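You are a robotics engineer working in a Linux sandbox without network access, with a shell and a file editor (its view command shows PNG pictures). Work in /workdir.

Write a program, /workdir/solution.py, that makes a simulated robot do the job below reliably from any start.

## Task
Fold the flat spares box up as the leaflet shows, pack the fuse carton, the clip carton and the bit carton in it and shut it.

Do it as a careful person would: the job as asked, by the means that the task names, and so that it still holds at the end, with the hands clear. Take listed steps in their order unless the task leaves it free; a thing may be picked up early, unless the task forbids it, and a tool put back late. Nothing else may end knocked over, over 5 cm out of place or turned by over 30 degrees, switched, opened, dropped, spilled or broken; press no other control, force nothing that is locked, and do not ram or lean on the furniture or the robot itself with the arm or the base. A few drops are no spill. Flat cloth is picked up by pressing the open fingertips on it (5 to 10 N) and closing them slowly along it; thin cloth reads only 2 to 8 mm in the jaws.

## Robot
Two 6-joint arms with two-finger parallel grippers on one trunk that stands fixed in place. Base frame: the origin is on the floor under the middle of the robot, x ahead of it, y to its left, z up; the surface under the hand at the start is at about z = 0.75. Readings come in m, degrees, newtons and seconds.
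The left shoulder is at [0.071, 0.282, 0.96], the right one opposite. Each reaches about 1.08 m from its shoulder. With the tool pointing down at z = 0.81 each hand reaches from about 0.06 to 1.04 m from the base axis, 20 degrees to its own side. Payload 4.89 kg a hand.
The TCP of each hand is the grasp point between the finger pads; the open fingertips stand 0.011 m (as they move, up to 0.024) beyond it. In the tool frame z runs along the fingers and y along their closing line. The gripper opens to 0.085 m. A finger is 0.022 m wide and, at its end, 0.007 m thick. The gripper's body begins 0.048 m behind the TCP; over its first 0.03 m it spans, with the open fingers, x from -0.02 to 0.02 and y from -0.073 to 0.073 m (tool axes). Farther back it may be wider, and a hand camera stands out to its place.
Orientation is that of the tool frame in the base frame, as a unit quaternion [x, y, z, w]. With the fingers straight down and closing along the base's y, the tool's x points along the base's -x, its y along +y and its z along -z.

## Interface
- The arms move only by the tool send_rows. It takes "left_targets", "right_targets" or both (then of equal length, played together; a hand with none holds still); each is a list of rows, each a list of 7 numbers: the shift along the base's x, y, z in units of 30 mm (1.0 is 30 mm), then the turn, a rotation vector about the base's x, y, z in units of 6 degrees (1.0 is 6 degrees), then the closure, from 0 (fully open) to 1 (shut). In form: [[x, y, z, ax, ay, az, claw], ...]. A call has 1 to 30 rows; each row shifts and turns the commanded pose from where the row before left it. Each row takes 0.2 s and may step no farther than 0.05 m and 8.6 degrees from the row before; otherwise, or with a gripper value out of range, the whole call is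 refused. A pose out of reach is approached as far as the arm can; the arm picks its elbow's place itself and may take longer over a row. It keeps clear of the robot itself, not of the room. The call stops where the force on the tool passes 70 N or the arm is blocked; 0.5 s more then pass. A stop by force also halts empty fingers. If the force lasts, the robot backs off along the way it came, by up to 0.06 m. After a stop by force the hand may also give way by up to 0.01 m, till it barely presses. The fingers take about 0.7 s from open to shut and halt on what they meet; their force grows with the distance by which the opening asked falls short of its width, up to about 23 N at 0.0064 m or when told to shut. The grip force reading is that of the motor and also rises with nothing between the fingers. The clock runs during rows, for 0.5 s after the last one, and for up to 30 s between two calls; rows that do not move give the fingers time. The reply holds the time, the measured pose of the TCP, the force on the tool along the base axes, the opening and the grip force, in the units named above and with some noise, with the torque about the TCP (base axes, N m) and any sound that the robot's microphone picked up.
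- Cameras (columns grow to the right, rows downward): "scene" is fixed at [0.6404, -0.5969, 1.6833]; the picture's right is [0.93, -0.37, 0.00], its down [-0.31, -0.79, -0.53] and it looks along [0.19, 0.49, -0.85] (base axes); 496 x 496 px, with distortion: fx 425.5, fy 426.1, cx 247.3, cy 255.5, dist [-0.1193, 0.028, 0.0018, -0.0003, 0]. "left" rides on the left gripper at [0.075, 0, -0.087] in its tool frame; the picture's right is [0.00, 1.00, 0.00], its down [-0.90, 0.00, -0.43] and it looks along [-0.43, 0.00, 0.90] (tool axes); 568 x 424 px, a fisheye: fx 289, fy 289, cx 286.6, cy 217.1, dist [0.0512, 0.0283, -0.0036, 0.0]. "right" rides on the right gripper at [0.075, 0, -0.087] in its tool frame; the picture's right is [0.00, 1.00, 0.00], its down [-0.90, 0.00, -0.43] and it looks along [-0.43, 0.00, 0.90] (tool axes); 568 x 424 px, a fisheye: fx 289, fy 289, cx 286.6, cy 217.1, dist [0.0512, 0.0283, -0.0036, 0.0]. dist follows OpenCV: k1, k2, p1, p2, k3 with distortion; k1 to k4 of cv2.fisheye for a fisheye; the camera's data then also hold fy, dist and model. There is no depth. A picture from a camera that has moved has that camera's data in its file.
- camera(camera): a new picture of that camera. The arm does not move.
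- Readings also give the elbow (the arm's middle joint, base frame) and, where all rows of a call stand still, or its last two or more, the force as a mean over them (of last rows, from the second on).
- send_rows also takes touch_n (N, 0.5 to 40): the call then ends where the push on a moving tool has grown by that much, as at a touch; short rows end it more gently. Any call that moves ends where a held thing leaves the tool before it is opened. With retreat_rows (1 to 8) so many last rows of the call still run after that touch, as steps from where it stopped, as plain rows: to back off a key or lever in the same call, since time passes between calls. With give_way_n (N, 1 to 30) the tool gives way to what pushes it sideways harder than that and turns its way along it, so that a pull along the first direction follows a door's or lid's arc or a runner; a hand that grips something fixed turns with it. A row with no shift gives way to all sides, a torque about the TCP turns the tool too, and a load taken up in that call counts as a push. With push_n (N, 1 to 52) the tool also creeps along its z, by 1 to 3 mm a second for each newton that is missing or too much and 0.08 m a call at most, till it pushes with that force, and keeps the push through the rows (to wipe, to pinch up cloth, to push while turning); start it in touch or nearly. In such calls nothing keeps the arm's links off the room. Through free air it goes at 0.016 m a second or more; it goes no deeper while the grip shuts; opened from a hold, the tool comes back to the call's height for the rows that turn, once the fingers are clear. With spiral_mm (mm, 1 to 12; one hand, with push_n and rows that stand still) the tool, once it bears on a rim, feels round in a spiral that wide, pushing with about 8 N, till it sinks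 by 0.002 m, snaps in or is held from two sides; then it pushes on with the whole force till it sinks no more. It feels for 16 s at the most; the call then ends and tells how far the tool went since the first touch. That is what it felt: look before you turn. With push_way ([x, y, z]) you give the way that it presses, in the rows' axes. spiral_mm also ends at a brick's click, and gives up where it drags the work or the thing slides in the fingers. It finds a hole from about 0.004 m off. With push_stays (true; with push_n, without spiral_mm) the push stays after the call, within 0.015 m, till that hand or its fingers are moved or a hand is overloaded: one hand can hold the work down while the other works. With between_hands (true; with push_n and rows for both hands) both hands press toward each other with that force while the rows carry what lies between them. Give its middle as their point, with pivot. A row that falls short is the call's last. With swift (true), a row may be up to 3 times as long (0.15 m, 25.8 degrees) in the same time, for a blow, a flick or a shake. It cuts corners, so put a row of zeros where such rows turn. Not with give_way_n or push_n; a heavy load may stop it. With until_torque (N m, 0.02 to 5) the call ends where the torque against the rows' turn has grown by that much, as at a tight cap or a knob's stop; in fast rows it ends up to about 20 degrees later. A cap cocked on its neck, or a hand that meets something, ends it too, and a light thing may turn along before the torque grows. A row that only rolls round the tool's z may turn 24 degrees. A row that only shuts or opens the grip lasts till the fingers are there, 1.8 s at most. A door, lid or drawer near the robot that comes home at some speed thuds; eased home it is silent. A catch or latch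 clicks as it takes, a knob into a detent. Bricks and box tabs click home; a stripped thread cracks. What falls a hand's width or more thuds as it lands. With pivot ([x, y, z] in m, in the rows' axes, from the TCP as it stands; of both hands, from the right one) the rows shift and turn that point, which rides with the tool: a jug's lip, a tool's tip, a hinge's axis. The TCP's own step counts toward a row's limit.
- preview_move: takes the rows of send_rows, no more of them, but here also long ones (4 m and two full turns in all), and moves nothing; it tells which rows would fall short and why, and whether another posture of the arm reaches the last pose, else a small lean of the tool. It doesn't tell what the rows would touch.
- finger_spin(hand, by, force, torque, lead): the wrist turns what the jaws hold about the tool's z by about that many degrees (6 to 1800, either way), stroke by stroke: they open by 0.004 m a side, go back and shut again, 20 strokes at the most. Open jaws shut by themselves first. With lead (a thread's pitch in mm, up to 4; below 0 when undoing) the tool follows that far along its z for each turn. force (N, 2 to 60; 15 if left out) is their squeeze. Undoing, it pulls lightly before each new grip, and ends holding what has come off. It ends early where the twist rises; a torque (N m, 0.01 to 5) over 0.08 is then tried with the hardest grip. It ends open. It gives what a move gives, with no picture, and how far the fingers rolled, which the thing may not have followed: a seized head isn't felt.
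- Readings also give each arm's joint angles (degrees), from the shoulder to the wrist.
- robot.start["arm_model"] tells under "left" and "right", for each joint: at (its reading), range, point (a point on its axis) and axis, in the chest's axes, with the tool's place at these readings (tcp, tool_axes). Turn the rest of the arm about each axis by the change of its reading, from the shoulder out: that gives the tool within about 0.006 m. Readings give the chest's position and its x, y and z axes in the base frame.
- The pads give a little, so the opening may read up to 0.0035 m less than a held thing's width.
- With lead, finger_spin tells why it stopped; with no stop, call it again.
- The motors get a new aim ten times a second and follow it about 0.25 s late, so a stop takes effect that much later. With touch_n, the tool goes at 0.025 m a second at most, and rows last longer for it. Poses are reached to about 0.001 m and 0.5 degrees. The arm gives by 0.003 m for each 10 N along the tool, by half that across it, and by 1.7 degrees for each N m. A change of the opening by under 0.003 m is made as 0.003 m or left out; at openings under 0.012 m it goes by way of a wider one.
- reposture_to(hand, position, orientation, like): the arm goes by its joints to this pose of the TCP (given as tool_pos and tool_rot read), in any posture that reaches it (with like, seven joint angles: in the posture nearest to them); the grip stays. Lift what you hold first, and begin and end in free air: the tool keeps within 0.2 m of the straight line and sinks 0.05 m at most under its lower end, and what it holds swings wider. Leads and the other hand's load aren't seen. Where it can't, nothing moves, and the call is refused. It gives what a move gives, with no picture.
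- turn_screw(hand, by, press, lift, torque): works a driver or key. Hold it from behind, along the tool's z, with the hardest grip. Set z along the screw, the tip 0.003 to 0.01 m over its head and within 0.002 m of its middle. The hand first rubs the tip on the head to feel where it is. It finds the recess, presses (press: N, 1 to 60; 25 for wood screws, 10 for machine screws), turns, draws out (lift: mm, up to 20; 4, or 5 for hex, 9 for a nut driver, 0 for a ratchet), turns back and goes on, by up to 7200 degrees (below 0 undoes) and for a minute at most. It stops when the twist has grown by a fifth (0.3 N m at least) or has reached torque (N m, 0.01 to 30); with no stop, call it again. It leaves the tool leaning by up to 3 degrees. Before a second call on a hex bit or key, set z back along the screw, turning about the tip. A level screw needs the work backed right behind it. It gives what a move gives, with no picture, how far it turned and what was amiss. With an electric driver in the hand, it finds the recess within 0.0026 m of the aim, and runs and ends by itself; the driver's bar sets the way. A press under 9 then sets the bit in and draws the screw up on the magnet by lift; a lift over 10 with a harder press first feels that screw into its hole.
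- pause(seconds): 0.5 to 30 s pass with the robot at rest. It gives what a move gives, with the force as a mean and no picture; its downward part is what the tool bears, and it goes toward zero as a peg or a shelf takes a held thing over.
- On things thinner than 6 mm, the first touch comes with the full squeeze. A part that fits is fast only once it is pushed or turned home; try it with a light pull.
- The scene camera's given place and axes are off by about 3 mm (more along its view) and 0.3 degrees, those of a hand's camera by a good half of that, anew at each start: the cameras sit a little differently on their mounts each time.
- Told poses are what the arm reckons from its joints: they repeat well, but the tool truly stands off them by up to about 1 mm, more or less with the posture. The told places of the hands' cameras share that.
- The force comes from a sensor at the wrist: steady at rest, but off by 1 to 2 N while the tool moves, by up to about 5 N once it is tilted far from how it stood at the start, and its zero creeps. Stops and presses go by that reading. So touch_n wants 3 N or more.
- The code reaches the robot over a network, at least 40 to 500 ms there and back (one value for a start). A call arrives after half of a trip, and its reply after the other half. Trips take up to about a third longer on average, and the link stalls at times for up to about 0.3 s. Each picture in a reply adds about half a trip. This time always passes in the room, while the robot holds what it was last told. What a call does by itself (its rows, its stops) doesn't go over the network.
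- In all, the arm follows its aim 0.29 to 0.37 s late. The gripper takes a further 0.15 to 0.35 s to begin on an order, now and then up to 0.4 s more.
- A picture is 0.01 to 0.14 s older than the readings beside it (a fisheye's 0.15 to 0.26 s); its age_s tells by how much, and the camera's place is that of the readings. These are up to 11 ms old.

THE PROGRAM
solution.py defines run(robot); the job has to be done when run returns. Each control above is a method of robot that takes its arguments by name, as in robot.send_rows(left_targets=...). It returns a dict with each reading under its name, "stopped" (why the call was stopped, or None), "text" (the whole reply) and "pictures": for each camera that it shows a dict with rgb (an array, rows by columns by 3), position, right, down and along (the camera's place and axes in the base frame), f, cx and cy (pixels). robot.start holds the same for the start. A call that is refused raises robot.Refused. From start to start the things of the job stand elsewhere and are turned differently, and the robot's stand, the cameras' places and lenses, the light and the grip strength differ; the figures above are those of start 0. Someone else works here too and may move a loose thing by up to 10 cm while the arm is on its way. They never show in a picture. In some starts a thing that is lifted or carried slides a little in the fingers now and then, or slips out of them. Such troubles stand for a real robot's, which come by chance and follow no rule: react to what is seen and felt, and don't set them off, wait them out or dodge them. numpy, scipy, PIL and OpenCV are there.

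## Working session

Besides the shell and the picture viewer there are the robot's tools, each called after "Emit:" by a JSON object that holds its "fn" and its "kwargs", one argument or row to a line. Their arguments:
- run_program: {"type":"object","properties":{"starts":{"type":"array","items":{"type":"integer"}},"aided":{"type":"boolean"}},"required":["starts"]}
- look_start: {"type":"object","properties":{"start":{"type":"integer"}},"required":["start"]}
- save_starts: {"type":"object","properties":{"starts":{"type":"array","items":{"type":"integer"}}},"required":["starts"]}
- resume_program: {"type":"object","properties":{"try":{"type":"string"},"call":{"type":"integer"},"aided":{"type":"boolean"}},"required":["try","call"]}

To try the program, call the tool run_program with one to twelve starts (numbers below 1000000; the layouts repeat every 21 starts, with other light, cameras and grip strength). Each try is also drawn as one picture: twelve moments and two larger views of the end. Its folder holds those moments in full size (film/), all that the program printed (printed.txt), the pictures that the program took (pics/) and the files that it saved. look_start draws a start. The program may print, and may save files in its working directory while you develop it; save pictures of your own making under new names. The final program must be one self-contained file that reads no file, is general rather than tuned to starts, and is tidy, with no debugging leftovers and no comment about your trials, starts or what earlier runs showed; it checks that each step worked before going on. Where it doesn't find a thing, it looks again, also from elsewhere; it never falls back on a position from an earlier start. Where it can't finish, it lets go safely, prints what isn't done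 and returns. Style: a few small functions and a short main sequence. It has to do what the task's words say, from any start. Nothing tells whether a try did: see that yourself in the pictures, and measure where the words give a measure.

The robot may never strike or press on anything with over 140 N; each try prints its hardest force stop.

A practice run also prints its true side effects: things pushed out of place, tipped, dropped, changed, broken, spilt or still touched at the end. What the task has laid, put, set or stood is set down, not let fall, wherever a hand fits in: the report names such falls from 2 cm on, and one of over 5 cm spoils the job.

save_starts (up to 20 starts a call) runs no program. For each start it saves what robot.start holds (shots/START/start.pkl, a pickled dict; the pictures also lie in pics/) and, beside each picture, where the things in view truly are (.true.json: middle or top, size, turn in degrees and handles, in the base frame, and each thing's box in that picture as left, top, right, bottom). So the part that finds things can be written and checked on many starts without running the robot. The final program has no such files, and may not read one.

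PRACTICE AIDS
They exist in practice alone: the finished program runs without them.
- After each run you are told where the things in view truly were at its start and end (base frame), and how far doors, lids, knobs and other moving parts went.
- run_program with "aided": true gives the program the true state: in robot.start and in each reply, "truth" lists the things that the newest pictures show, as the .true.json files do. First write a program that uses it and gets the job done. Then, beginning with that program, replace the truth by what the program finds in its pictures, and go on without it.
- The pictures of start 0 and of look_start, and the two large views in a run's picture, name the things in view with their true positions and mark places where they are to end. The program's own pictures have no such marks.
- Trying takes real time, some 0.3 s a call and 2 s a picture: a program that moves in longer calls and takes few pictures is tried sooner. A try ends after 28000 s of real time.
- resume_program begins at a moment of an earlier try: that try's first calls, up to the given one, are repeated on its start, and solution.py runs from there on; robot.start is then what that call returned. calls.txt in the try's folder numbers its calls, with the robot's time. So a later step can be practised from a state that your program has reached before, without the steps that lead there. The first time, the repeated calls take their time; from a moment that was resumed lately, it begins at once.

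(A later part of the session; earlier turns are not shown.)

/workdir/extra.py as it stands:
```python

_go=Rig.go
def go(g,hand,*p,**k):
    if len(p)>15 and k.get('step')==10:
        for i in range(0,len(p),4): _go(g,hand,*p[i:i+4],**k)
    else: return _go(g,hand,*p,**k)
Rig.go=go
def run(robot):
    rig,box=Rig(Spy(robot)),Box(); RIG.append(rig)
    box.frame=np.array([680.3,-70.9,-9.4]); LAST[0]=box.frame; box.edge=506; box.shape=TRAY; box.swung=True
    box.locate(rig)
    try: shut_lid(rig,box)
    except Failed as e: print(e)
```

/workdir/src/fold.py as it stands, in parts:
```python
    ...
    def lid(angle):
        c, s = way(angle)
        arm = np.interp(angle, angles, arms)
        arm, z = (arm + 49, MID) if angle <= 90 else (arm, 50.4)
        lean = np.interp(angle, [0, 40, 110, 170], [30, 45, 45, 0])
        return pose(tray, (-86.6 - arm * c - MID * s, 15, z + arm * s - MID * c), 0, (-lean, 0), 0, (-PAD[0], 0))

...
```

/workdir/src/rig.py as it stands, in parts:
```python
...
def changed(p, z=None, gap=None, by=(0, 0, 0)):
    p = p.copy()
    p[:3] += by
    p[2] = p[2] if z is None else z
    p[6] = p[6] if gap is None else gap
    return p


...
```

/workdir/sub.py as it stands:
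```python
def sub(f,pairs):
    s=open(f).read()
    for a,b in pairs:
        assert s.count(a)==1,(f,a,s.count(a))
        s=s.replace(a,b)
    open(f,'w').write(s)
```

```bash
cd /workdir && cat src/see.py
```

```text
# ---------------------------------------------------------------- the things, in their own frames
def outline(half, top, spacing=10):
    """Rows of x, y, outward normal and height along an outline, given for y > 0, and along its mirror image."""
    rows = []
    for a, b in zip(np.array(half, float), np.array(half[1:], float)):
        length = np.linalg.norm(b - a)
        n = round(length / spacing)
        rows += [(*(a + (b - a) * (i + 0.5) / n), *turned((b - a) / length, 90), top) for i in range(n)]
    return np.vstack([rows, np.array(rows) * [1, -1, 1, -1, 1]])


def block(length, width, top, spacing=10):
    return outline(np.array([(-1, 0), (-1, 1), (1, 1), (1, 0)]) * (length / 2, width / 2), top, spacing)


# The box's frame lies in the middle of its bottom. Its x points to the lid till the tray stands, then away from it.
MID = 1.4  # half the card's thickness
BLANK = outline([(-190, 0), (-190, 31), (-192.3, 33), (-192.3, 64), (-190, 66), (-190, 81.5), (-143.5, 84.5),
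                 (-144, 124), (-123, 134), (-83, 135), (83, 135.5), (120, 133.8), (139.5, 124.5), (140, 90),
                 (151, 100.5), (164, 110.3), (178, 118.6), (189, 123.3), (277, 123.5), (292, 84), (300, 77.7),
                 (339.5, 65.8), (339.5, 0)], 2 * MID)
SPINE = BLANK[(BLANK[:, 0] < -160) | (BLANK[:, 0] > 185)]  # what stays flat while the sides and ears are folded
LID = BLANK[BLANK[:, 0] > 185]
MIDDLE = np.array([75.0, 0])
TRAY = np.vstack([outline([(-83, 88), (88.7, 88), (88.7, 0)], 51, 6), outline([(80.5, 80), (80.5, 0)], 51, 4)])
BOARD = 9
CARTONS = {"fuse": (60, 44, 20), "clip": (75, 46, 21), "bit": (70, 40, 19)}
SLOTS = {"fuse": (20, -38), "clip": (-42, -10), "bit": (20, 35)}
# Where each carton is out of the way of the next ones and of the lid's wings and flap.
ROOMS = {"fuse": [(-10, -77), (62, -1)], "clip": [(-88, -77), (-9, 77)], "bit": [(-88, -77), (62, 77)]}


# ---------------------------------------------------------------- seeing
CORNER, EXTENT = np.array([200, -650]), (900, 1200)  # the part of the table's plane that is mapped, 1 mm a pixel


class View:
    """A hand camera's picture laid out on the table's plane, as tints that shadows leave alone."""

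    def __init__(self, picture):
        self.eye = 1000 * np.array(picture["position"]) - [0, 0, TABLE]
        x, y = np.indices(EXTENT) + CORNER[:, None, None]
        rays = (np.dstack([x, y, 0 * x]) - self.eye) @ np.array([picture[k] for k in ("right", "down", "along")]).T
        off = np.hypot(rays[..., 0], rays[..., 1]) + 1e-9
        angle = np.arctan2(off, rays[..., 2])
        bend = angle * np.polyval([*picture["dist"][::-1], 1], angle ** 2) / off
        u, v = picture["f"] * bend * rays[..., 0], picture["fy"] * bend * rays[..., 1]
        rgb = cv2.GaussianBlur(np.float32(picture["rgb"]), (0, 0), 0.7)
        rgb = cv2.remap(rgb, np.float32(u + picture["cx"]), np.float32(v + picture["cy"]), cv2.INTER_LINEAR,
                        borderValue=(np.nan,) * 3)
        rgb[(v > 170) | (v > 38) & (np.abs(u) > 85)] = np.nan  # the open fingers
        r, g, b = np.moveaxis(np.log(rgb + 4), 2, 0)
        wood = (g > np.nanpercentile(g, 75) - 0.4) & (np.hypot(u, v) < 220)
        self.warm = r - b - np.median((r - b)[wood])
        self.red = r - g - np.median((r - g)[wood]) - self.warm / 3
        self.card = np.maximum(np.minimum(self.warm, 0.35) - 3 * np.maximum(self.red - 0.06, 0), -0.3)
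        self.painted = np.minimum(3 * np.abs(self.red) - np.minimum(self.warm, 0.3), 1.2)

    def sample(self, tint, xy, z):
        """The tint where points that stand z over the table are seen."""
        flat = self.eye[:2] + (xy - self.eye[:2]) * (self.eye[2] / (self.eye[2] - z))[..., None] - CORNER
        return cv2.remap(getattr(self, tint), np.float32(flat[..., ::-1]), None, cv2.INTER_LINEAR, borderValue=np.nan)


def contrast(view, tint, shape, frames, depth, foot=0):
    """For each frame, by how much the tint drops across each point of the silhouette of a shape that stands there."""
    heading = np.exp(1j * np.radians(frames[:, 2:]))
    xy, out = ((shape[:, i] + 1j * shape[:, i + 1]) * heading for i in (0, 2))
    xy, out = np.dstack([xy.real, xy.imag]) + frames[:, None, :2], np.dstack([out.real, out.imag])
    z = foot + shape[:, 4] * (np.sum((view.eye[:2] - xy) * out, axis=2) < 0)
    return view.sample(tint, xy - depth * out, z) - view.sample(tint, xy + depth * out, z)


def shown(view, tint, shape, frame, foot=0):
    """The share of a shape's outline that shows in the frame, of what the view takes in."""
    drops = contrast(view, tint, shape, frame[None], 3, foot)
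    return np.sum(drops > 0.04) / max(np.sum(np.isfinite(drops)), len(shape) / 2)


def match(views, tint, shape, guess, reach, turn, foot=0):
    """The frame within reach and turn of the guess in which the shape's outline fits best, from coarse to fine."""
    def score(frames):
        drops = np.hstack([contrast(v, tint, centred, frames, max(step[0], 1.2), foot) for v in views])
        return np.nansum(drops / np.sqrt(np.abs(drops) + 0.03), axis=1)

    middle = shape[:, :2].mean(0)
    centred = shape - [*middle, 0, 0, 0]
    size = np.linalg.norm(centred[:, :2], axis=1).max()
    step = np.array([1, 1, np.degrees(1 / size)]) * min(size / 15, reach / 3)
    best, counts = np.array([[*to_base(guess, middle), guess[2]]]), np.ceil((reach, reach, turn) / step)
    while step[0] > 0.1:
        grid = np.stack(np.meshgrid(*[np.arange(-n, n + 1) for n in counts]), -1).reshape(-1, 3) * step
        frames = np.unique((best[:, None] + grid).reshape(-1, 3).round(3), axis=0)
        scores = np.hstack([score(frames[i:i + 4000]) for i in range(0, len(frames), 4000)])
        best = frames[np.argsort(-scores)[:12 if step[0] > 2 else 1]]
        step, counts = step / 2, (2, 2, 2)
    return np.array([*to_base(best[0], -middle), best[0, 2]])


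def look(rig, x, y, height=270, apart=140):
    """Raise both open hands on either side of a spot and see through their cameras."""
    x, y = np.clip((x, y), (450, -260), (760, 260))
    poses = {h: pose(np.zeros(3), (x, y + SIDE[h] * apart, height), -90 * SIDE[h], gap=85) for h in HANDS}
    rig.move({h: [changed(rig.aim[h], z=max(rig.aim[h][2], HOVER)), reaching(h, p)] for h, p in poses.items()}, wait=3)
    return [View(rig.picture(h)) for h in HANDS]


def surveys(rig):
    """Views of the whole workplace from high up, from one spot after another."""
    for x, y in ((720, 10), (640, 140), (760, -120)):
        yield look(rig, x, y, 410, 200)


def stand_by(rig, hand):
    """Take a hand out of the other one's way."""
    rig.go(hand, pose(np.zeros(3), (620, 400 * SIDE[hand], 270), -90 * SIDE[hand], gap=85))


def find_edge(rig):
    """The x at which the red floor gives way to the table, and the views that show it."""
    for views in surveys(rig):
        steps = [(v.red[:-8] > 0.17) & (np.abs(v.red[8:]) < 0.08) & (v.warm[8:] < 0.08) for v in views]
        votes = np.convolve(np.sum(steps, axis=(0, 2)), np.ones(9) / 9, "same")
        if votes.max() > 200:
            return CORNER[0] + 4 + np.argmax(votes), views
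    raise Failed("the table's edge is not to be seen")


def spot_carton(view, name, edge):
    """Like fit_carton, where the view shows most of the carton's colour on the table."""
    red, warm = view.red, view.warm
    colour = {"fuse": (red > 0.15) & (warm > -0.15), "clip": red < np.minimum(0.3 * warm, -0.15),
              "bit": (warm < -0.65) & (red > 0.3 * warm)}[name]
    colour[:edge + 15 - CORNER[0]] = colour[:, :-300 - CORNER[1]] = colour[:, 490 - CORNER[1]:] = False
    density = cv2.GaussianBlur(np.float32(colour), (0, 0), 22)
    spot = np.unravel_index(np.argmax(density), EXTENT) + CORNER
    spot = spot + (view.eye[:2] - spot) * 20 / view.eye[2]
    return fit_carton(view, name, np.array([*spot, -100]), 25, 90) if density.max() > 0.1 else (0, None)


def fit_carton(view, name, guess, reach, turn):
    """The share of the carton's outline that shows and its frame, on the board or on the table."""
    shape = block(*CARTONS[name], 5)
    frame = match([view], "painted", shape, guess, reach, turn, BOARD / 2)
    return shown(view, "painted", shape, frame, BOARD / 2), frame


def find_carton(rig, name, edge, views=()):
    """The carton's frame: the first clear sight of it, else the best one, as of a carton that leans on something."""
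    share, frame = 0, None
    for views in chain([views], surveys(rig)):
        share, frame = max([(share, frame), *(spot_carton(v, name, edge) for v in views)], key=lambda fit: fit[0])
        if share > 0.8:
            break
    if share < 0.5:
        raise Failed(f"the {name} carton is not to be seen")
    return frame


class Box:
    """Where the box lies, and the outline by which it is known at this stage."""

    def __init__(self):
        self.shape, self.swung = BLANK, False
        self.frame = self.edge = self.views = self.fits = None

    def locate(self, rig):
        """Find the box from above, where the errors of the two cameras offset each other."""
        others, middle = surveys(rig), (self.shape[:, :2].min(0) + self.shape[:, :2].max(0)) / 2
        for _ in range(5):
            spot = to_base(self.frame, middle)
            views = look(rig, *spot)
            rough = match(views, "card", self.shape, self.frame, 110, 35)
            self.views = dict(zip(HANDS, views))
            self.fits = {h: match([v], "card", self.shape, rough, 9, 1.5) for h, v in self.views.items()}
            if min(self.shows(h, self.shape) for h in HANDS) > 0.45:
                self.frame = np.mean(list(self.fits.values()), axis=0)
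                if np.linalg.norm(to_base(self.frame, middle) - spot) < 50:
                    return
            elif views := next(others, None):
                self.frame = match(views, "card", self.shape, self.frame, 250, 180)
        raise Failed("the box is not to be seen")

    def shows(self, hand, shape):
        return shown(self.views[hand], "card", shape, self.fits[hand])

    def holds(self, name):
        """Whether both cameras see the carton lie on the tray's bottom, within its room."""
        bounds = []
        for hand, tray in self.fits.items():
            share, frame = spot_carton(self.views[hand], name, self.edge)
            if share < 0.6:
                return False
            rim = to_frame(tray, to_base(frame, block(*CARTONS[name])[:, :2]))
            bounds.append([rim.min(0), rim.max(0)])
        low, high = np.mean(bounds, axis=0) - ROOMS[name]
        return low.min() > 0 > high.max() and np.ptp(np.mean(bounds, axis=1), axis=0).max() < 15

    def is_shut(self):
        """Whether the lid hides the cartons and lies so low that the far rims show beside it."""
        spots = np.vstack([block(20, 20, 0, 4)[:, :2] + place for place in SLOTS.values()])[None]
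        paint = [self.views[h].sample("painted", to_base(self.fits[h], spots), np.array(22)) > 0.2 for h in HANDS]
        rims = [self.shows(h, TRAY[(TRAY[:, 3] * SIDE[h] < -0.9) & (TRAY[:, 0] > 0)]) for h in HANDS]
        return np.mean(paint) < 0.25 and np.mean(rims) > 0.5

    def lies_at(self, goal, along, turn):
        return np.all(np.abs(self.frame - goal) < (along, 30, turn))
```

```bash
cd /workdir && sed -n 1,330p src/fold.py
```

```text
# ---------------------------------------------------------------- laying the blank out
def cage(frame, corner, front_hand, z=-2, slack=0):
    """Shut fingers in one front corner of the blank (1 left, -1 right) and in the notch across from it."""
    points = {front_hand: (-151.5 - slack, corner * (95.5 + slack), z),
              OTHER[front_hand]: (148 + 0.6 * slack, -corner * (115 + 1.4 * slack), z)}
    return {h: reaching(h, pose(frame, p, 90 * SIDE[front_hand])) for h, p in points.items()}


def slide_path(start, goal, cartons):
    """Frames from start to goal along the gentlest bow that keeps the blank off the cartons and their board."""
    t = np.linspace(0, 1, 31)[:, None]
    headings = start[2] + t * (goal[2] - start[2])
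    middles = (1 - t) * to_base(start, MIDDLE) + t * to_base(goal, MIDDLE)

    def bowed(bow):
        bent = middles - [0, bow] * np.minimum(np.minimum(4 * t, 2 - 2 * t), 1)
        return np.array([[*(m - turned(MIDDLE, h[0])), h[0]] for m, h in zip(bent, headings)])

    def room(path):
        return min(np.linalg.norm(to_base(f, BLANK[:, :2]) - c[:2], axis=1).min() for f in path[3:] for c in cartons)

    return max(map(bowed, range(0, 61, 10)), key=lambda path: min(room(path), 80))


def still_there(rig, frame):
    """Whether the cameras, low over the blank, see the little of its outline that they take in where it was."""
    views = [View(rig.picture(h)) for h in HANDS]
    return np.mean([shown(v, "card", BLANK, match([v], "card", BLANK, frame, 5, 0.5)) for v in views]) > 0.14


def slide_blank(rig, frame, goal, edge, cartons):
    """Cage the blank between the fingers and slide it to the goal, or half way round if it is out of reach."""
    front_hand = "right" if frame[2] > 0 else "left"
    corner = SIDE[front_hand]
    if frame[2] < -95:
        corner, middle = -corner, (edge + 170, to_base(frame, MIDDLE)[1] - 30)
        goal = np.array([*(middle - turned(MIDDLE, -75)), -75])
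    held = lambda f, z=-2, slack=0: cage(f, corner, front_hand, z, slack)
    path = [held(f) for f in slide_path(frame, goal, cartons)]
    for hand in HANDS:
        if path[0][hand][0] < edge + 15:
            for p in path:
                p[hand][2] += 3 * (edge - 25 < p[hand][0] < edge)
    first = {h: changed(p, z=path[0][h][2]) for h, p in held(frame, slack=7).items()}
    rig.move(held(frame, 90, 7))
    rig.move(held(frame, 7, 7), step=30, wait=3)
    if not still_there(rig, frame):
        return frame
    rig.move({h: [first[h], first[h], path[0][h]] for h in HANDS}, step=1.5)
    rig.move({h: [p[h] for p in path] for h in HANDS})
    rig.move(held(goal, 0, 4), step=3)
    rig.move(held(goal, 90, 4))
    return goal


def lay_out(rig, box):
    """Bring the blank to the table's edge, so that its front overhangs and can be lifted from below."""
    box.edge, views = find_edge(rig)
    box.frame = match(views, "card", BLANK, np.array([box.edge + 100, -100, 0]), 250, 180)
    cartons = [find_carton(rig, name, box.edge, views) for name in CARTONS]
    goal = np.array([box.edge + 22, min(-80, min(c[1] for c in cartons) - 215), 0])
    for _ in range(4):
        box.locate(rig)
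        box.frame[2] = wrap(box.frame[2])
        if box.lies_at(goal + [3, 0, 0], 14, 4):
            box.shape = SPINE
            return
        box.frame = slide_blank(rig, box.frame, goal, box.edge, cartons)
    raise Failed("the blank does not lie at the table's edge")


# ---------------------------------------------------------------- folding
Panel = namedtuple("Panel", "hand hinge out width arm top hold")
BOTTOM_HOLD = {"left": ((10, 25), (0, 22)), "right": ((25, -25), (10, -20))}  # where each hand presses, and its lean
PANELS = {
    "left side": Panel("left", (-62, 86.5), 90, 49, 35, 170, BOTTOM_HOLD["right"]),
    "right side": Panel("right", (-62, -86.5), -90, 49, 35, 170, BOTTOM_HOLD["left"]),
    "first wing": Panel("left", (-255, 82), 90, 41, 30, 170, ((-205, -15), (0, -20))),
    "flap": Panel("left", (-298.8, 35), 180, 41, 30, 115, ((-205, -15), (0, -20))),
    "second wing": Panel("right", (-255, -82), -90, 41, 30, 170, ((-205, 15), (0, 20))),
}


def hold_down(rig, hand, frame, point, lean):
    """Press the card on the table with the shut fingers."""
    p = pose(frame, (*point, 0), -90 * SIDE[hand], lean)
    rig.go(hand, changed(p, z=HOVER), changed(p, z=heel(p) + 8))
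    rig.go(hand, changed(p, z=heel(p) - 7), step=2)
    if rig.force(hand)[2] < 10:
        raise Failed("the card is not held down")


def crease(rig, frame, panel):
    """Fold a panel that overhangs the table up from below, past where it is to stay, and let it spring back."""
    hand, hinge, out, _, arm, top, _ = panel
    spin = (out + 45 * SIDE[hand]) % 180 - 90 - 45 * SIDE[hand]

    def at(angle):
        c, s = way(angle)
        p = pose(frame, (*(hinge + way(out) * (arm * c + MID * s)), MID + arm * s - MID * c), spin,
                 way(out) * np.interp(angle, [110, 170], [45, 15]))
        up = attitude(p).apply([0, PAD[1], 0])
        return changed(p, by=-up * np.sign(up[2]))

    under = changed(at(0), by=(0, 0, -24))
    outside = changed(under, by=(*way(out + frame[2]) * 28, 8))
    rest = int(0.4 * top)
    rig.go(hand, changed(outside, z=HOVER), outside, outside, under)
    rig.go(hand, *map(at, [*range(-10, top, 10), top]), step=8)
    rig.pause(5.5)
    rig.go(hand, *map(at, [*range(top - 15, rest, -15), rest]), changed(at(rest), z=HOVER))


def fold_panel(rig, box, name):
    """Crease a panel while the other hand holds the card down, and see that it has left the table's plane."""
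    panel = PANELS[name]
    if to_base(box.frame, panel.hinge)[0] > box.edge - 12:
        raise Failed(f"the {name} does not overhang the table's edge")
    hold_down(rig, OTHER[panel.hand], box.frame, *panel.hold)
    crease(rig, box.frame, panel)
    view = look(rig, *to_base(box.frame, (panel.hinge[0], 0)))[HANDS.index(panel.hand)]
    box.locate(rig)
    rim = [(*(panel.hinge + turned((panel.width, s), panel.out)), *way(panel.out), 0) for s in range(-20, 21, 4)]
    if np.median(contrast(view, "card", np.array(rim), box.frame[None], 7)) > 0.17:
        raise Failed(f"the {name} still lies flat")


def sweep_ear(rig, hand, frame, end, top):
    """Sweep an ear (end 1 at the back, -1 at the front) into the tray, pushing low down so that it can't wedge."""
    def at(angle):
        c, s = way(angle)
        off = MID + PAD[1] * abs(s) + PAD[0] * abs(c)
        x, y, z = 83.2 + 40 * c + off * s, 87 + off * c - 40 * s, np.interp(angle, [10, 70], [11, 20])
        lean = np.interp(angle, [-45, 0, 70, 110], [0, 12, 12, 0]) * np.array([end * s, SIDE[hand] * c])
        return pose(frame, (end * x, SIDE[hand] * y, z), -90 * SIDE[hand], lean)

    rig.go(hand, changed(at(-45), z=HOVER), at(-45))
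    rig.go(hand, *map(at, range(-30, top + 1, 10)), step=10)
    rig.pause(3)
    rig.go(hand, *map(at, range(top - 20, 55, -15)), at(55), changed(at(55), z=HOVER))


def seat_ear(rig, hand, frame, end):
    """Press an ear down, which shows that it is in and draws its side upright."""
    for x in (84, 92, 76):
        top = pose(frame, (x * end, 58 * SIDE[hand], 60), -90 * SIDE[hand])
        rig.go(hand, changed(top, z=80), top, wait=2)
        free = rig.force(hand)
        rig.go(hand, changed(top, z=45.5), step=3, wait=2)
        borne = np.linalg.norm(rig.force(hand) - free)
        rig.go(hand, changed(top, z=HOVER))
        if borne > 1.5:
            return
    raise Failed("an ear has not stayed in")


def fold_ears(rig, box, hand):
    hold_down(rig, OTHER[hand], box.frame, *BOTTOM_HOLD[OTHER[hand]])
    for end, top in ((1, 160), (-1, 150)):
        sweep_ear(rig, hand, box.frame, end, top)
        seat_ear(rig, hand, box.frame, end)
    box.locate(rig)


def feel_front(rig, frame):
    """The frame, set right along its x by feeling for the front end of the left side."""
    end = -95  # where the fingers' middle stands when they touch

    def at(x, z=30):
        return pose(frame, (end + x, 85, z), -90)

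    rig.go("left", at(-12, HOVER), at(-12), wait=2)
    free = rig.force("left")[0]
    for x in np.arange(-7.5, 9, 1.5):
        rig.go("left", at(x), wait=2)
        if rig.force("left")[0] < free - 3:
            felt = to_frame(frame, rig.at("left")[:2])[0] - end
            rig.go("left", at(-12), at(-12, HOVER))
            return np.array([*to_base(frame, (felt, 0)), frame[2]])
    raise Failed("the left side is not where it was seen")


def roll_front(rig, frame):
    """Raise the front wall with the open left hand and roll the inner wall over the ears."""
    def at(wall, inner):
        lean = np.interp(inner, [35, 100, 140, 155], [35, 22, 22, 0])
        arm = np.interp(inner, [55, 80, 115, 145], [36, 29, 31, 44])
        c, s = way(inner or wall)
        top = way(np.interp(inner, [0, 30, 110], [0, 17, 97]))
        if inner:
            x, z = -85.6 + 6.9 * top[1] + arm * s - MID * c, 50.4 + 6.9 * top[0] + arm * c + MID * s
        else:
            x, z = -85.6 - 92 * c - MID * s, MID + 92 * s - MID * c
        gap = 46 if inner <= 90 else min(46, (x + 88.5) / way(lean)[0])
        edge = gap / 2 + np.interp(inner + lean, [80, 100], [PAD[1], 0])
        return pose(frame, (x, 35, z), -90, (-lean, 0), gap, (0, edge))

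    under = changed(at(0, 0), by=(-8, 0, -38))
    outside = changed(under, by=(-28, 0, 20))
    rig.go("left", changed(outside, z=HOVER), outside, outside, under)
    rig.go("left", *[at(a, 0) for a in range(-15, 91, 5)], *[at(90, a) for a in range(5, 116, 5)], wait=1)
    rig.go("left", *[at(90, a) for a in range(120, 156, 5)], step=2.5, wait=2)


def lock_front(rig, frame):
    """Pinch the inner wall home, low down, then press its top till the tabs click."""
    for gap, z in ((28, 9), (24, 9), (19, 11), (14, 13), (10, 14), (0, 15)):
        rig.go("left", pose(frame, (-87.5 + max(gap, 10) / 2, 35, z), -90, gap=gap), step=3, wait=3)
    rig.go("left", changed(rig.aim["left"], gap=30), wait=5)
    top = pose(frame, (-82, 35, 70), -90)
    rig.go("left", changed(rig.aim["left"], z=70), top, wait=3)
    rig.go("left", changed(top, z=54))
    rig.go("left", changed(top, z=46), step=2, wait=3)
    rig.go("left", changed(top, z=HOVER))


def fold_front(rig, box):
    hold_down(rig, "right", box.frame, *BOTTOM_HOLD["right"])
    frame = feel_front(rig, box.frame)
    box.shape = LID
    for _ in range(4):
        roll_front(rig, frame)
        lock_front(rig, frame)
        if rig.clicks >= 2:
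            box.frame, box.shape = box.frame + [0, 0, 180], TRAY
            return box.locate(rig)
    raise Failed("the front wall's tabs have not clicked home")


# ---------------------------------------------------------------- moving the tray
def take_wall(rig, grip, thickness):
    """Take the tray by a wall with the right hand."""
    opened = changed(grip, gap=thickness + 21)
    above = backed(opened, 50)
    rig.go("right", changed(above, z=HOVER), above)
    if rig.go("right", opened, touch=10):
        raise Failed("the fingers have missed the tray's wall")
    rig.go("right", grip, wait=4)
    if abs(rig.gap("right") - thickness) > 2.5:
        raise Failed("the tray's wall is not in the fingers")


def leave_wall(rig):
    opened = changed(rig.at("right"), gap=rig.gap("right") + 18)
    rig.go("right", opened, wait=4)
    rig.go("right", backed(opened, 70))


def drag_tray(rig, box, goal):
    """Drag the tray to the goal by a side wall, turning it mostly before it goes farther onto the table."""
    def grip(t, z=23.5):
        return pose(box.frame + (goal - box.frame) * (t ** 2.3, t, t), (-50, -86.5, z))

    box.frame[2] = wrap(box.frame[2] - 90) + 90
    stand_by(rig, "left")
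    take_wall(rig, grip(0, 22), 3)
    rig.go("right", *map(grip, np.linspace(0, 1, 2 + int(abs(goal - box.frame)[2] / 5))), step=20)
    leave_wall(rig)
    box.frame = goal
    box.locate(rig)
    if not box.lies_at(goal, 12, 6):
        raise Failed("the tray has not come along")


def turn_round(rig, box):
    """Turn the tray so that its lid overhangs the table's edge."""
    drag_tray(rig, box, np.array([box.edge + 225, box.frame[1], 0]))


def draw_near(rig, box):
    drag_tray(rig, box, np.array([max(box.edge + 92, 680), -75, -10]))


# ---------------------------------------------------------------- packing and shutting
def hover_over(rig, name, carton, edge):
    """Bring the left hand over the carton till its camera sees it where the hand expects it."""
    for _ in range(3):
        carton[2] = wrap(carton[2] + 70, 90) - 70
        rig.go("left", reaching("left", pose(carton, (0, 0, HOVER), gap=85)), wait=3)
        share, seen = spot_carton(View(rig.picture("left")), name, edge)
        if seen is None:
            break
        seen[2] = carton[2] + wrap(seen[2] - carton[2], 90)
        off = np.abs(seen - carton)
        if share < 0.7 and off[:2].max() < 50:
            return carton  # it leans on something, and was seen better from afar
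        if off.max() < 10:
            return seen
        carton = seen
    raise Failed(f"the {name} carton is not where it was seen")


def check_grip(rig, name):
    if abs(rig.gap("left") - CARTONS[name][1]) > 4:
        raise Failed(f"the {name} carton is not in the fingers")


def take_carton(rig, name, carton):
    """Take a carton across its width with the left hand, as low as the fingers get, and lift it."""
    width = CARTONS[name][1]
    for slack in (18, 9):
        grip = reaching("left", pose(carton, (0, 0, BOARD + 3), gap=width + slack))
        rig.go("left", changed(grip, z=80), wait=2)
        if not rig.go("left", grip, touch=6):
            break
    else:
        grip[2] = rig.at("left")[2] + 4
    rig.go("left", grip, changed(grip, gap=width - 8), wait=5)
    check_grip(rig, name)
    rig.go("left", changed(rig.aim["left"], z=grip[2] + 58))
    check_grip(rig, name)


def put_carton(rig, name, tray, place):
    """Carry the carton squarely over the tray's side and set it down at a place in the tray's frame."""
    def at(y):
        return changed(pose(tray, (place[0], y, 0), -90), z=rig.aim["left"][2], gap=rig.aim["left"][6])

    taken, above = rig.aim["left"], at(place[1])
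    rig.go("left", at(min(to_frame(tray, taken[:2])[1], 150)), above, above, wait=1)
    check_grip(rig, name)
    rig.go("left", changed(above, z=0), step=4, touch=4)
    check_grip(rig, name)
    if rig.at("left")[2] > 40:
        rig.go("left", above, above, taken, taken)
        raise Failed(f"the {name} carton has met the tray's rim")
    rig.go("left", changed(rig.aim["left"], gap=rig.gap("left") + 10), wait=4)
```

```bash
cd /workdir && sed -n 331,800p src/fold.py
```

```text
def pack(rig, box, name):
    if box.holds(name):
        return
    carton = find_carton(rig, name, box.edge)
    stand_by(rig, "right")
    take_carton(rig, name, hover_over(rig, name, carton, box.edge))
    put_carton(rig, name, box.frame, SLOTS[name])
    box.locate(rig)
    if not box.holds(name):
        raise Failed(f"the {name} carton does not lie in the tray")


# How far from the lid's hinge the finger pushes at each angle. A lid that has sprung open is pushed by the back wall
# first, or its wings would come down on the ears.
FLAT_LID = ((-10, 0, 30, 60, 110, 135, 180), (156, 156, 148, 148, 65, 65, 61))
SPRUNG_LID = ((30, 90, 145, 160, 168), (-5, -5, 10, 14, 62))


def swing_lid(rig, box):
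    """The left hand swings the lid over; the right holds the tray, then bends the flap in behind the front wall."""
    tray, (angles, arms) = box.frame, SPRUNG_LID if box.swung else FLAT_LID

    def lid(angle):
        c, s = way(angle)
        arm = np.interp(angle, angles, arms)
        arm, z = (arm + 49, MID) if angle <= 90 else (arm, 50.4)
        lean = np.interp(angle, [0, 40, 110, 170], [30, 45, 45, 0])
        return pose(tray, (-86.6 - arm * c - MID * s, 15, z + arm * s - MID * c), 0, (-lean, 0), 0, (-PAD[0], 0))

    def flap(x, z=57):
        return pose(tray, (x + PAD[0], -20, z), 180, (np.interp(x, [76, 98], [15, 5]), 0))

    take_wall(rig, pose(tray, (82.5, -46, 28), 90, (0, -40)), 10)
    rig.go("right", changed(rig.aim["right"], z=25), step=2)
    outside = changed(lid(angles[0]), by=(-35, 0, 5))
    rig.go("left", changed(outside, z=130), outside, outside, lid(angles[0]))
    rig.go("left", *map(lid, range(angles[0], 146, 5)), step=10, wait=2)
    box.swung = True
    leave_wall(rig)
    rig.go("right", pose(tray, (150, -100, 90), 90, (0, -40)), flap(140, 75), flap(125))
    rig.go("left", *map(lid, [150, 155, 160, 165]), step=5, wait=2)
    rig.go("right", flap(105), flap(77), step=3, wait=2)
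    rig.go("left", lid(168), lid(171), lid(174), step=2, wait=2)
    rig.go("right", flap(100, 59), flap(120, HOVER), step=10)
    rig.go("left", lid(178), lid(181.5), step=2, wait=5)
    rig.go("left", changed(lid(180), z=HOVER), step=10)


def shut_lid(rig, box):
    swing_lid(rig, box)
    box.locate(rig)
    if not box.is_shut():
        raise Failed("the lid has not stayed shut")
```

```bash
cd /workdir && cat runs/055_start42/long.txt | tail -40 && cat mk.py
```

```text
255         l[-19.2 138.6 269.8]g85 f[-0.7 -0.5  1.4] r[  27.4 -138.   270.3]g85 f[ 0.4  0.3 -0.1] box(2,-4,0,h179,t0) L=90 R=90 lb=89 rb=88 F=90 T=82 I=97 lid=50 lw=98 rw=95 fl=50
257 seen    box(0,-4,0,h-180,t0) L=90 R=90 lb=89 rb=88 F=90 T=82 I=97 lid=50 lw=98 rw=95 fl=50
   # err [ 0.2 -3.9  0.2] [array([ 1.7, -7.1,  0.4]), array([-1.2, -0.7, -0.1])] [0.98, 0.98]
258         l[-23.1 138.2 269.7]g85 f[-0.7 -0.4  1.3] r[ 82.4 -85.9  75.7]g32 f[-2.5  0.6  2.4] box(0,-4,0,h-180,t0) L=90 R=90 lb=89 F=90 T=82 I=97 B=52 lid=50 lw=98 rw=95 fl=50
259         l[-23.2 138.2 269.7]g85 f[-0.7 -0.5  1.6] r[ 82.2 -45.7  27.8]g32 f[-2.3  0.2  2.7] box(0,-4,0,h-180,t0) L=90 R=90 lb=89 rb=88 F=90 T=82 I=97 B=52 lw=98 rw=95 fl=50
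260         l[-23.1 138.2 269.7]g85 f[-0.5 -0.7  1.2] r[ 82.2 -45.7  27.6]g10 f[-2.1  0.4  2.5] box(-1,-4,0,h-180,t0) L=90 R=90 lb=89 rb=88 F=90 T=82 I=98 B=51 lw=98 rw=95 fl=50
261         l[-23.3 138.2 269.9]g85 f[-0.9 -0.4  1.1] r[ 82.2 -45.5  27.2]g10 f[-3.3  2.1  9.8] box(-1,-4,1,h-180,t0) L=90 R=90 lb=89 rb=88 F=90 T=82 I=98 B=51 lw=98 rw=95 fl=50
262         l[-141.8   14.9   24.7]g0 f[-0.5 -0.8  0.5] r[ 82.6 -45.5  27.2]g10 f[-2.   1.9  9. ] box(-1,-5,1,h-180,t0) L=90 R=90 lb=89 rb=88 F=90 T=82 I=98 B=45 lid=49 lw=98 rw=95
263         l[-126.5   14.6   23.8]g0 f[ 0.  -0.6  0.1] r[ 82.5 -45.5  27.1]g10 f[-1.9 -0.2  7.6] box(-1,-4,0,h-180,t0) L=90 R=90 lb=89 rb=88 F=90 T=82 I=98 B=46 lid=48 lw=98 rw=95
264         l[-113.9   15.2   32.6]g0 f[-0.5 -0.9 -0.4] r[ 82.7 -45.5  27.1]g10 f[-2.   1.7  9. ] box(-1,-4,1,h-180,t0) L=90 R=90 lb=89 rb=88 F=90 T=82 I=98 B=66 lid=48 lw=98 rw=95
265         l[-99.6  15.2  37.8]g0 f[-1.9 -1.2 -0.4] r[ 82.8 -45.5  27. ]g10 f[-1.6  1.5  9. ] box(-1,-4,1,h-180,t0) L=90 R=90 lb=89 rb=89 F=90 T=82 I=98 B=85 lid=48 lw=98 rw=95
266         l[-96.4  14.9  42.5]g0 f[-1.8 -0.9  0.1] r[ 82.8 -45.6  27. ]g10 f[-1.8  1.5  9.3] box(-1,-4,1,h179,t0) L=90 lb=90 rb=90 F=90 T=82 I=98 B=89 lid=49 lw=98 rw=95 fl=50
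267         l[-94.4  14.7  48.2]g0 f[-4.4  0.  -0.1] r[ 83.  -45.9  27.1]g10 f[-0.6  1.4  8.6] box(0,-4,2,h179,t1) L=90 lb=90 rb=90 F=90 T=82 I=98 B=90 lid=50 lw=98 rw=95 fl=50
268         l[-89.3  15.2  54.4]g0 f[-1.4 -1.1  1.3] r[ 82.9 -45.9  27. ]g10 f[-1.3 -0.   8.3] box(0,-4,0,h179,t0) L=90 lb=90 rb=90 F=90 T=83 I=98 B=90 lid=51 lw=98 rw=95 fl=52
269         l[-89.3  15.2  54.5]g0 f[-1.3 -0.4  1.5] r[ 82.9 -45.8  26.1]g27 f[-2.1  0.1  2.7] box(0,-4,0,h179,t0) L=90 lb=90 rb=90 F=90 T=83 I=96 B=89 lid=53 lw=98 rw=95 fl=53
270         l[-89.3  15.2  54.5]g0 f[-1.   0.   1.2] r[ 82.1 -90.6  80. ]g27 f[-2.1  0.4  2.2] box(0,-4,0,h179,t0) L=90 lb=90 rb=90 F=90 T=83 I=96 B=89 lid=55 lw=98 rw=95 fl=53
271         l[-89.3  15.2  54.5]g0 f[-1.1 -1.   1.5] r[136.  -20.3  57.2]g0 f[ 0.6 -0.4 -0.1] box(0,-4,0,h179,t0) R=90 lb=90 rb=90 F=90 T=83 I=96 B=88 lid=56 lw=98 rw=95 fl=53
272         l[-54.9  14.8  62.9]g0 f[-1.4 -0.1  1.6] r[136.  -20.4  56.9]g0 f[ 0.4 -0.3 -0.1] box(8,-4,0,h179,t0) R=90 lb=90 rb=90 F=90 T=83 I=96 B=90 lid=70 lw=98 rw=95 fl=53
273         l[-55.7  14.7  66.2]g0 f[-5.5  0.7  8.6] r[ 88.  -19.7  56.1]g0 f[ 2.7 -0.5 -0.7] box(9,-4,0,h178,t0) R=90 lb=90 rb=90 F=90 T=83 I=96 B=90 lid=64 lw=98 rw=95 fl=97
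   ~274 box [0.691, -0.077, 0.751]78 -> [0.708, -0.081, 0.751]78
   ~274 fuse carton [0.704, -0.115, 0.763]-102 -> [0.722, -0.119, 0.763]-103
   ~274 clip carton [0.649, -0.076, 0.763]-101 -> [0.667, -0.079, 0.763]-102
   ~274 bit carton [0.717, -0.044, 0.762]-101 -> [0.736, -0.048, 0.762]-102
274         l[-36.9  14.4  67.2]g0 f[-10.    1.3  19.8] r[ 88.5 -20.2  55.8]g0 f[ 5.3 -0.9 -0.9] box(27,-5,0,h178,t0) L=90 lb=90 rb=90 F=90 T=83 I=96 B=90 lid=64 lw=98 rw=95 fl=122
275         l[-35.6  15.3  60.7]g0 f[-1.4 -0.5  5.8] r[131.6 -19.8 109.1]g0 f[ 0.1 -0.4 -0.6] box(27,-5,0,h178,t0) R=90 lb=90 rb=90 F=89 T=83 I=96 B=89 lid=77 lw=98 rw=95 fl=94
276         l[-34.7  15.4  51.6]g0 f[-0.9 -0.5  4.5] r[131.2 -19.8 109.2]g0 f[ 0.1  0.  -0.8] box(27,-5,0,h178,t0) R=90 lb=90 rb=89 F=90 T=83 I=96 B=88 lid=93 lw=98 rw=95 fl=87
277         l[-34.6  15.4 110.3]g0 f[-0.7 -0.1  0.9] r[131.4 -19.9 109.1]g0 f[ 0.2 -0.1 -0.7] box(27,-5,0,h178,t0) R=90 lb=89 rb=89 F=90 T=83 I=96 B=88 lid=93 lw=98 rw=95 fl=87
278         l[-20.6 137.  257.4]g85 f[-0.7 -0.3  0.6] r[  29.4 -137.6  257.5]g85 f[ 0.8 -0.1 -0.4] box(27,-5,0,h178,t0) L=90 R=90 lb=89 rb=89 T=83 I=96 B=88 lid=93 lw=98 rw=95 fl=87
280 seen    box(0,-4,0,h-180,t0) L=90 R=90 lb=89 rb=89 T=83 I=96 B=88 lid=93 lw=98 rw=95 fl=87
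   # err [ 0.5 -3.9  0.1] [array([ 2.1, -6.2,  0.3]), array([-1.1, -1.5, -0. ])] [0.99, 0.99]
   # shown 15 1.00
   # shown 15 1.00
#!/usr/bin/env python3
"""./mk.py final | ./mk.py [try call]   (dev build; extra.py is appended if it exists)"""
import sys,json,os,py_compile
core=''.join(open(f'src/{p}.py').read() for p in('rig','see','fold','main'))
if sys.argv[1:]==['final']: out=core
else:
    res=None
    if len(sys.argv)>2:
        d=f'runs/{sys.argv[1]}'; A=json.load(open(d+'/aims.json')); n=int(sys.argv[2])
        aims=A[str(max(k for k in map(int,A) if k<=n))]; st=json.load(open(d+'/state.json')).get(str(n))
        res=(n,aims,st); print(st)
    out=core+open('src/dbg.py').read()+f'\nRESUME={res}\n'+open('src/dev.py').read()+(open('extra.py').read() if os.path.exists('extra.py') else '')
open('solution.py','w').write(out)
py_compile.compile('solution.py',doraise=True)
```

```bash
cd /workdir && python3 - <<'E'
from sub import sub
sub('src/fold.py',[("SPRUNG_LID = ((30, 90, 145, 160, 168), (-5, -5, 10, 14, 62))","SPRUNG_LID = ((30, 90, 145, 150, 160), (-5, -5, 10, 14, 65))")])
E
./mk.py 054_start42 254
```

```text
None
```

Emit:
{"fn": "resume_program", "kwargs": {
  "try": "054_start42",
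  "call": 254,
  "aided": true
}}

```text
start 42: the program ran to its end; ended at 653 s after 27 calls; force stops 0; side effects: none; picture: runs/056_start42/film.png
truly, at the start (base frame, m): flat spares box middle [0.644, -0.203, 0.751], turned -26.0 degrees; fuse carton middle [0.633, 0.207, 0.769], turned -74.0 degrees; flat spares box inside top [0.644, -0.201, 0.753], turned -26.0 degrees; clip carton middle [0.71, 0.235, 0.769], turned -70.0 degrees; bit carton middle [0.787, 0.264, 0.768], turned -66.0 degrees; flat spares box right side middle [0.743, -0.252, 0.751], turned to 0.0 degrees (shut 90.0, open 0.0); flat spares box front wall middle [0.594, -0.303, 0.751], turned to -0.0 degrees (shut 90.0, open 0.0); flat spares box right front ear middle [0.693, -0.353, 0.751], turned to -0.0 degrees (shut 90.0, open 0.0); flat spares box wall top middle [0.582, -0.328, 0.751], turned to -0.0 degrees (shut 90.0, open 0.0); flat spares box inner wall middle [0.57, -0.352, 0.751], turned to -0.0 degrees (shut 90.0, open 0.0); spares board middle [0.71, 0.235, 0.754], turned -70.0 degrees; flat spares box back wall middle [0.693, -0.103, 0.751], turned to -0.0 degrees (shut 90.0, open 0.0); flat spares box right back ear middle [0.792, -0.153, 0.751], turned to 0.0 degrees (shut 90.0, open 0.0); flat spares box left side middle [0.544, -0.154, 0.751], turned to 0.0 degrees (shut 90.0, open 0.0); flat spares box left front ear middle [0.494, -0.255, 0.751], turned to -0.0 degrees (shut 90.0, open 0.0); flat spares box left back ear middle [0.593, -0.055, 0.751], turned to 0.0 degrees (shut 90.0, open 0.0)
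truly, at the end (base frame, m): flat spares box left lid wing middle [0.667, -0.156, 0.781], turned to 96.9 degrees (shut 90.0, open 0.0); flat spares box right lid wing middle [0.698, 0.001, 0.781], turned to 94.0 degrees (shut 90.0, open 0.0); flat spares box left side middle [0.67, -0.164, 0.776], turned to 89.8 degrees (shut 90.0, open 0.0); flat spares box right side middle [0.703, 0.006, 0.776], turned to 89.9 degrees (shut 90.0, open 0.0); flat spares box lid middle [0.68, -0.077, 0.8], turned to 92.9 degrees (shut 90.0, open 0.0); flat spares box wall top middle [0.768, -0.095, 0.801], turned to 82.9 degrees (shut 90.0, open 0.0); flat spares box inner wall middle [0.765, -0.094, 0.777], turned to 96.2 degrees (shut 90.0, open 0.0); flat spares box front wall middle [0.772, -0.096, 0.776], turned to 89.5 degrees (shut 90.0, open 0.0); flat spares box back wall middle [0.6, -0.062, 0.776], turned to 87.4 degrees (shut 90.0, open 0.0); spares board middle [0.71, 0.235, 0.754], turned -70.0 degrees; big cross-head screwdriver middle [0.795, -0.575, 0.76], turned -72.0 degrees
truly, parts that move: flat spares box right side turns from 90 (shut) to 0 (open) degrees: 0 at the start, 0 to 89.9 on the way, 89.9 at the end; flat spares box front wall turns from 90 (shut) to 0 (open) degrees: -0 at the start, -0 to 90.5 on the way, 89.5 at the end; flat spares box right front ear turns from 90 (shut) to 0 (open) degrees: -0 at the start, -0 to -0 on the way, -0 at the end; flat spares box wall top turns from 90 (shut) to 0 (open) degrees: -0 at the start, -0 to 82.9 on the way, 82.9 at the end; flat spares box inner wall turns from 90 (shut) to 0 (open) degrees: -0 at the start, -0 to 98.1 on the way, 96.2 at the end; flat spares box back wall turns from 90 (shut) to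 0 (open) degrees: -0 at the start, -0 to 89.6 on the way, 87.4 at the end; flat spares box right back ear turns from 90 (shut) to 0 (open) degrees: 0 at the start, 0 to 89.6 on the way, 89.4 at the end; flat spares box left side turns from 90 (shut) to 0 (open) degrees: 0 at the start, 0 to 89.9 on the way, 89.8 at the end
```

```bash
cd /workdir && cat runs/056_start42/long.txt | tail -24 | cut -c1-230
```

```text
261         l[-23.1 138.1 270. ]g85 f[-0.2 -0.4  0.9] r[ 82.  -44.3  27.5]g10 f[-3.6  3.2 10. ] box(-1,-4,1,h-180,t0) L=90 R=90 lb=89 rb=88 F=90 T=82 I=98 B=51 lw=98 rw=95 fl=50
   !262 stopped in row 17 (left hand): the held thing left the tool; the commanded pose is now the measured one
262         l[-176.1    9.1  120.2]g0 f[-0.1 -0.8  0.8] r[ 83.  -45.8  26.9]g10 f[-2.2  0.6  2.8] box(-0,-7,1,h-180,t0) L=90 lb=89 rb=88 F=90 T=83 I=98 B=22 lid=53 lw=98 rw=94 fl=53
263         l[-136.4   14.5   15.9]g0 f[-8.3  0.3  3.5] r[ 84.6 -47.   26.9]g10 f[ 1.9 -1.9  6.6] box(2,-8,0,h-180,t0) L=90 R=90 lb=89 rb=88 F=90 T=83 I=98 B=28 lid=47 lw=98 rw=94
264         l[-128.2   14.8   25.9]g0 f[-7.8  1.1  5.7] r[ 84.8 -47.1  26.8]g10 f[4.5 0.1 5.7] box(2,-8,0,h-180,t0) L=90 R=90 lb=89 rb=88 F=90 T=83 I=98 B=43 lid=46 lw=98 rw=94
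265         l[-115.2   14.7   36.2]g0 f[-6.6  0.2  6.8] r[ 84.9 -47.1  26.8]g10 f[ 4.3 -0.8  5.9] box(2,-8,0,h-180,t0) L=90 R=90 lb=89 rb=88 F=90 T=83 I=98 B=62 lid=46 lw=98 rw=94
266         l[-99.5  14.6  41.6]g0 f[-4.5 -1.8  9.7] r[ 84.7 -47.   26.8]g10 f[ 4.3 -1.3  4.4] box(2,-8,0,h179,t0) L=90 R=90 lb=89 rb=89 F=90 T=83 I=98 B=82 lid=46 lw=98 rw=94
267         l[-97.   15.1  42.7]g0 f[-2.2 -0.4  0.8] r[ 83.6 -46.1  26.7]g10 f[0.6 1.4 7.2] box(1,-7,0,h-180,t0) L=90 R=90 lb=89 rb=89 F=90 T=83 I=98 B=87 lid=47 lw=98 rw=94
268         l[-94.5  15.3  49.7]g0 f[-1.7 -0.7  0.8] r[ 82.9 -45.7  26.8]g10 f[0.  0.5 6.3] box(-0,-6,0,h-180,t0) L=90 lb=90 rb=89 F=90 T=83 I=98 B=86 lid=54 lw=98 rw=94 fl=53
269         l[-89.7  14.9  54.5]g0 f[-1.7  0.2  1.6] r[ 82.8 -45.7  26.8]g10 f[-0.4  3.   8.2] box(-0,-6,0,h-180,t0) L=90 lb=90 rb=90 F=90 T=83 I=98 B=90 lid=52 lw=98 rw=94 fl=52
270         l[-89.8  14.6  54.5]g0 f[-1.9 -0.4  2.2] r[ 82.8 -45.7  26.8]g27 f[-2.   0.6  2.6] box(1,-7,0,h-180,t0) L=90 lb=90 rb=90 F=90 T=83 I=96 B=89 lid=52 lw=98 rw=94 fl=52
271         l[-89.7  14.8  54.2]g0 f[-1.7  0.3  1.3] r[ 81.9 -90.7  80.2]g27 f[-2.3  0.4  2.2] box(1,-6,0,h-180,t0) L=90 lb=90 rb=89 F=90 T=83 I=96 B=88 lid=58 lw=98 rw=94 fl=52
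272         l[-89.7  14.7  54.2]g0 f[-1.6 -0.9  1.6] r[135.9 -19.7  58.1]g0 f[ 0.4 -0.5 -0.7] box(2,-7,0,h-180,t0) R=90 lb=90 rb=89 F=90 T=83 I=96 B=86 lid=60 lw=98 rw=94 fl=52
273         l[-35.3  15.1  68.3]g0 f[-0.5 -0.2  2. ] r[135.7 -19.9  57.6]g0 f[ 0.7 -0.8 -0.7] box(6,-6,0,h179,t0) R=90 lb=89 rb=89 F=90 T=83 I=96 B=86 lid=78 lw=98 rw=94 fl=52
274         l[-36.   15.   70.3]g0 f[-3.2  0.4  6.4] r[ 88.9 -19.3  56.2]g0 f[ 2.8 -0.2 -0.9] box(6,-7,0,h179,t0) R=90 lb=89 rb=89 F=90 T=83 I=96 B=86 lid=76 lw=98 rw=94 fl=98
275         l[-33.2  14.9  61.1]g0 f[-1.9  0.2  6.7] r[ 89.4 -19.6  56.2]g0 f[ 3.4 -0.7 -0.7] box(6,-7,0,h179,t0) R=90 lb=89 rb=89 F=90 T=83 I=96 B=87 lid=84 lw=97 rw=94 fl=97
276         l[-33.3  14.9  59.2]g0 f[0.1 0.  3. ] r[131.6 -19.9 110. ]g0 f[ 0.1  0.  -1. ] box(6,-7,0,h179,t0) R=90 lb=89 rb=89 F=89 T=83 I=96 B=87 lid=86 lw=97 rw=94 fl=91
277         l[-33.3  14.8  51.4]g0 f[-0.  -0.4  3.7] r[131.4 -19.7 109.9]g0 f[ 0.3  0.2 -1. ] box(6,-7,0,h179,t0) R=90 lb=89 rb=89 F=90 T=83 I=96 B=87 lid=93 lw=97 rw=94 fl=87
278         l[-33.1  14.7 109.9]g0 f[-0.1 -0.3  0.5] r[131.4 -19.7 109.8]g0 f[ 0.1 -0.2 -0.7] box(6,-7,0,h179,t0) R=90 lb=89 rb=89 F=90 T=83 I=96 B=87 lid=93 lw=97 rw=94 fl=87
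279         l[-19.6 138.  257.5]g85 f[-0.5 -0.2  0.9] r[  29.2 -137.6  257.1]g85 f[ 0.2 -0.1 -0.5] box(6,-7,0,h179,t0) L=90 R=90 lb=89 rb=89 F=90 T=83 I=96 lid=93 lw=97 rw=94 fl=87
281 seen    box(1,-4,0,h-180,t0) L=90 R=90 lb=89 F=90 T=83 I=96 B=87 lid=93 lw=97 rw=94 fl=87
   # err [ 0.7 -3.7  0.1] [array([ 2.2, -6.5,  0.3]), array([-0.8, -0.9, -0. ])] [0.99, 1.0]
   # shown 15 1.00
   # shown 15 1.00
```

```bash
cd /workdir && python3 - <<'E'
from sub import sub
sub('src/fold.py',[
("""# How far from the lid's hinge the finger pushes at each angle. A lid that has sprung open is pushed by the back wall
# first, or its wings would come down on the ears.
FLAT_LID = ((-10, 0, 30, 60, 110, 135, 180), (156, 156, 148, 148, 65, 65, 61))
SPRUNG_LID = ((30, 90, 145, 150, 160), (-5, -5, 10, 14, 65))
""",
"""# How high the finger comes in, and how far from the lid's hinge it pushes at each angle. A lid that has sprung open is
# pushed by the back wall first, or its wings would come down on the ears.
FLAT_LID = (130, (-10, 0, 30, 60, 110, 135, 180), (156, 156, 148, 148, 65, 65, 61))
SPRUNG_LID = (260, (30, 90, 145, 150, 160), (-5, -5, 10, 14, 65))
"""),
("tray, (angles, arms) = box.frame,","tray, (height, angles, arms) = box.frame,"),
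("""rig.go("left", changed(outside, z=130), outside, outside, lid(angles[0]))""","""rig.go("left", changed(outside, z=height), outside, outside, lid(angles[0]))"""),
])
E
./mk.py 054_start42 254
```

```text
None
```

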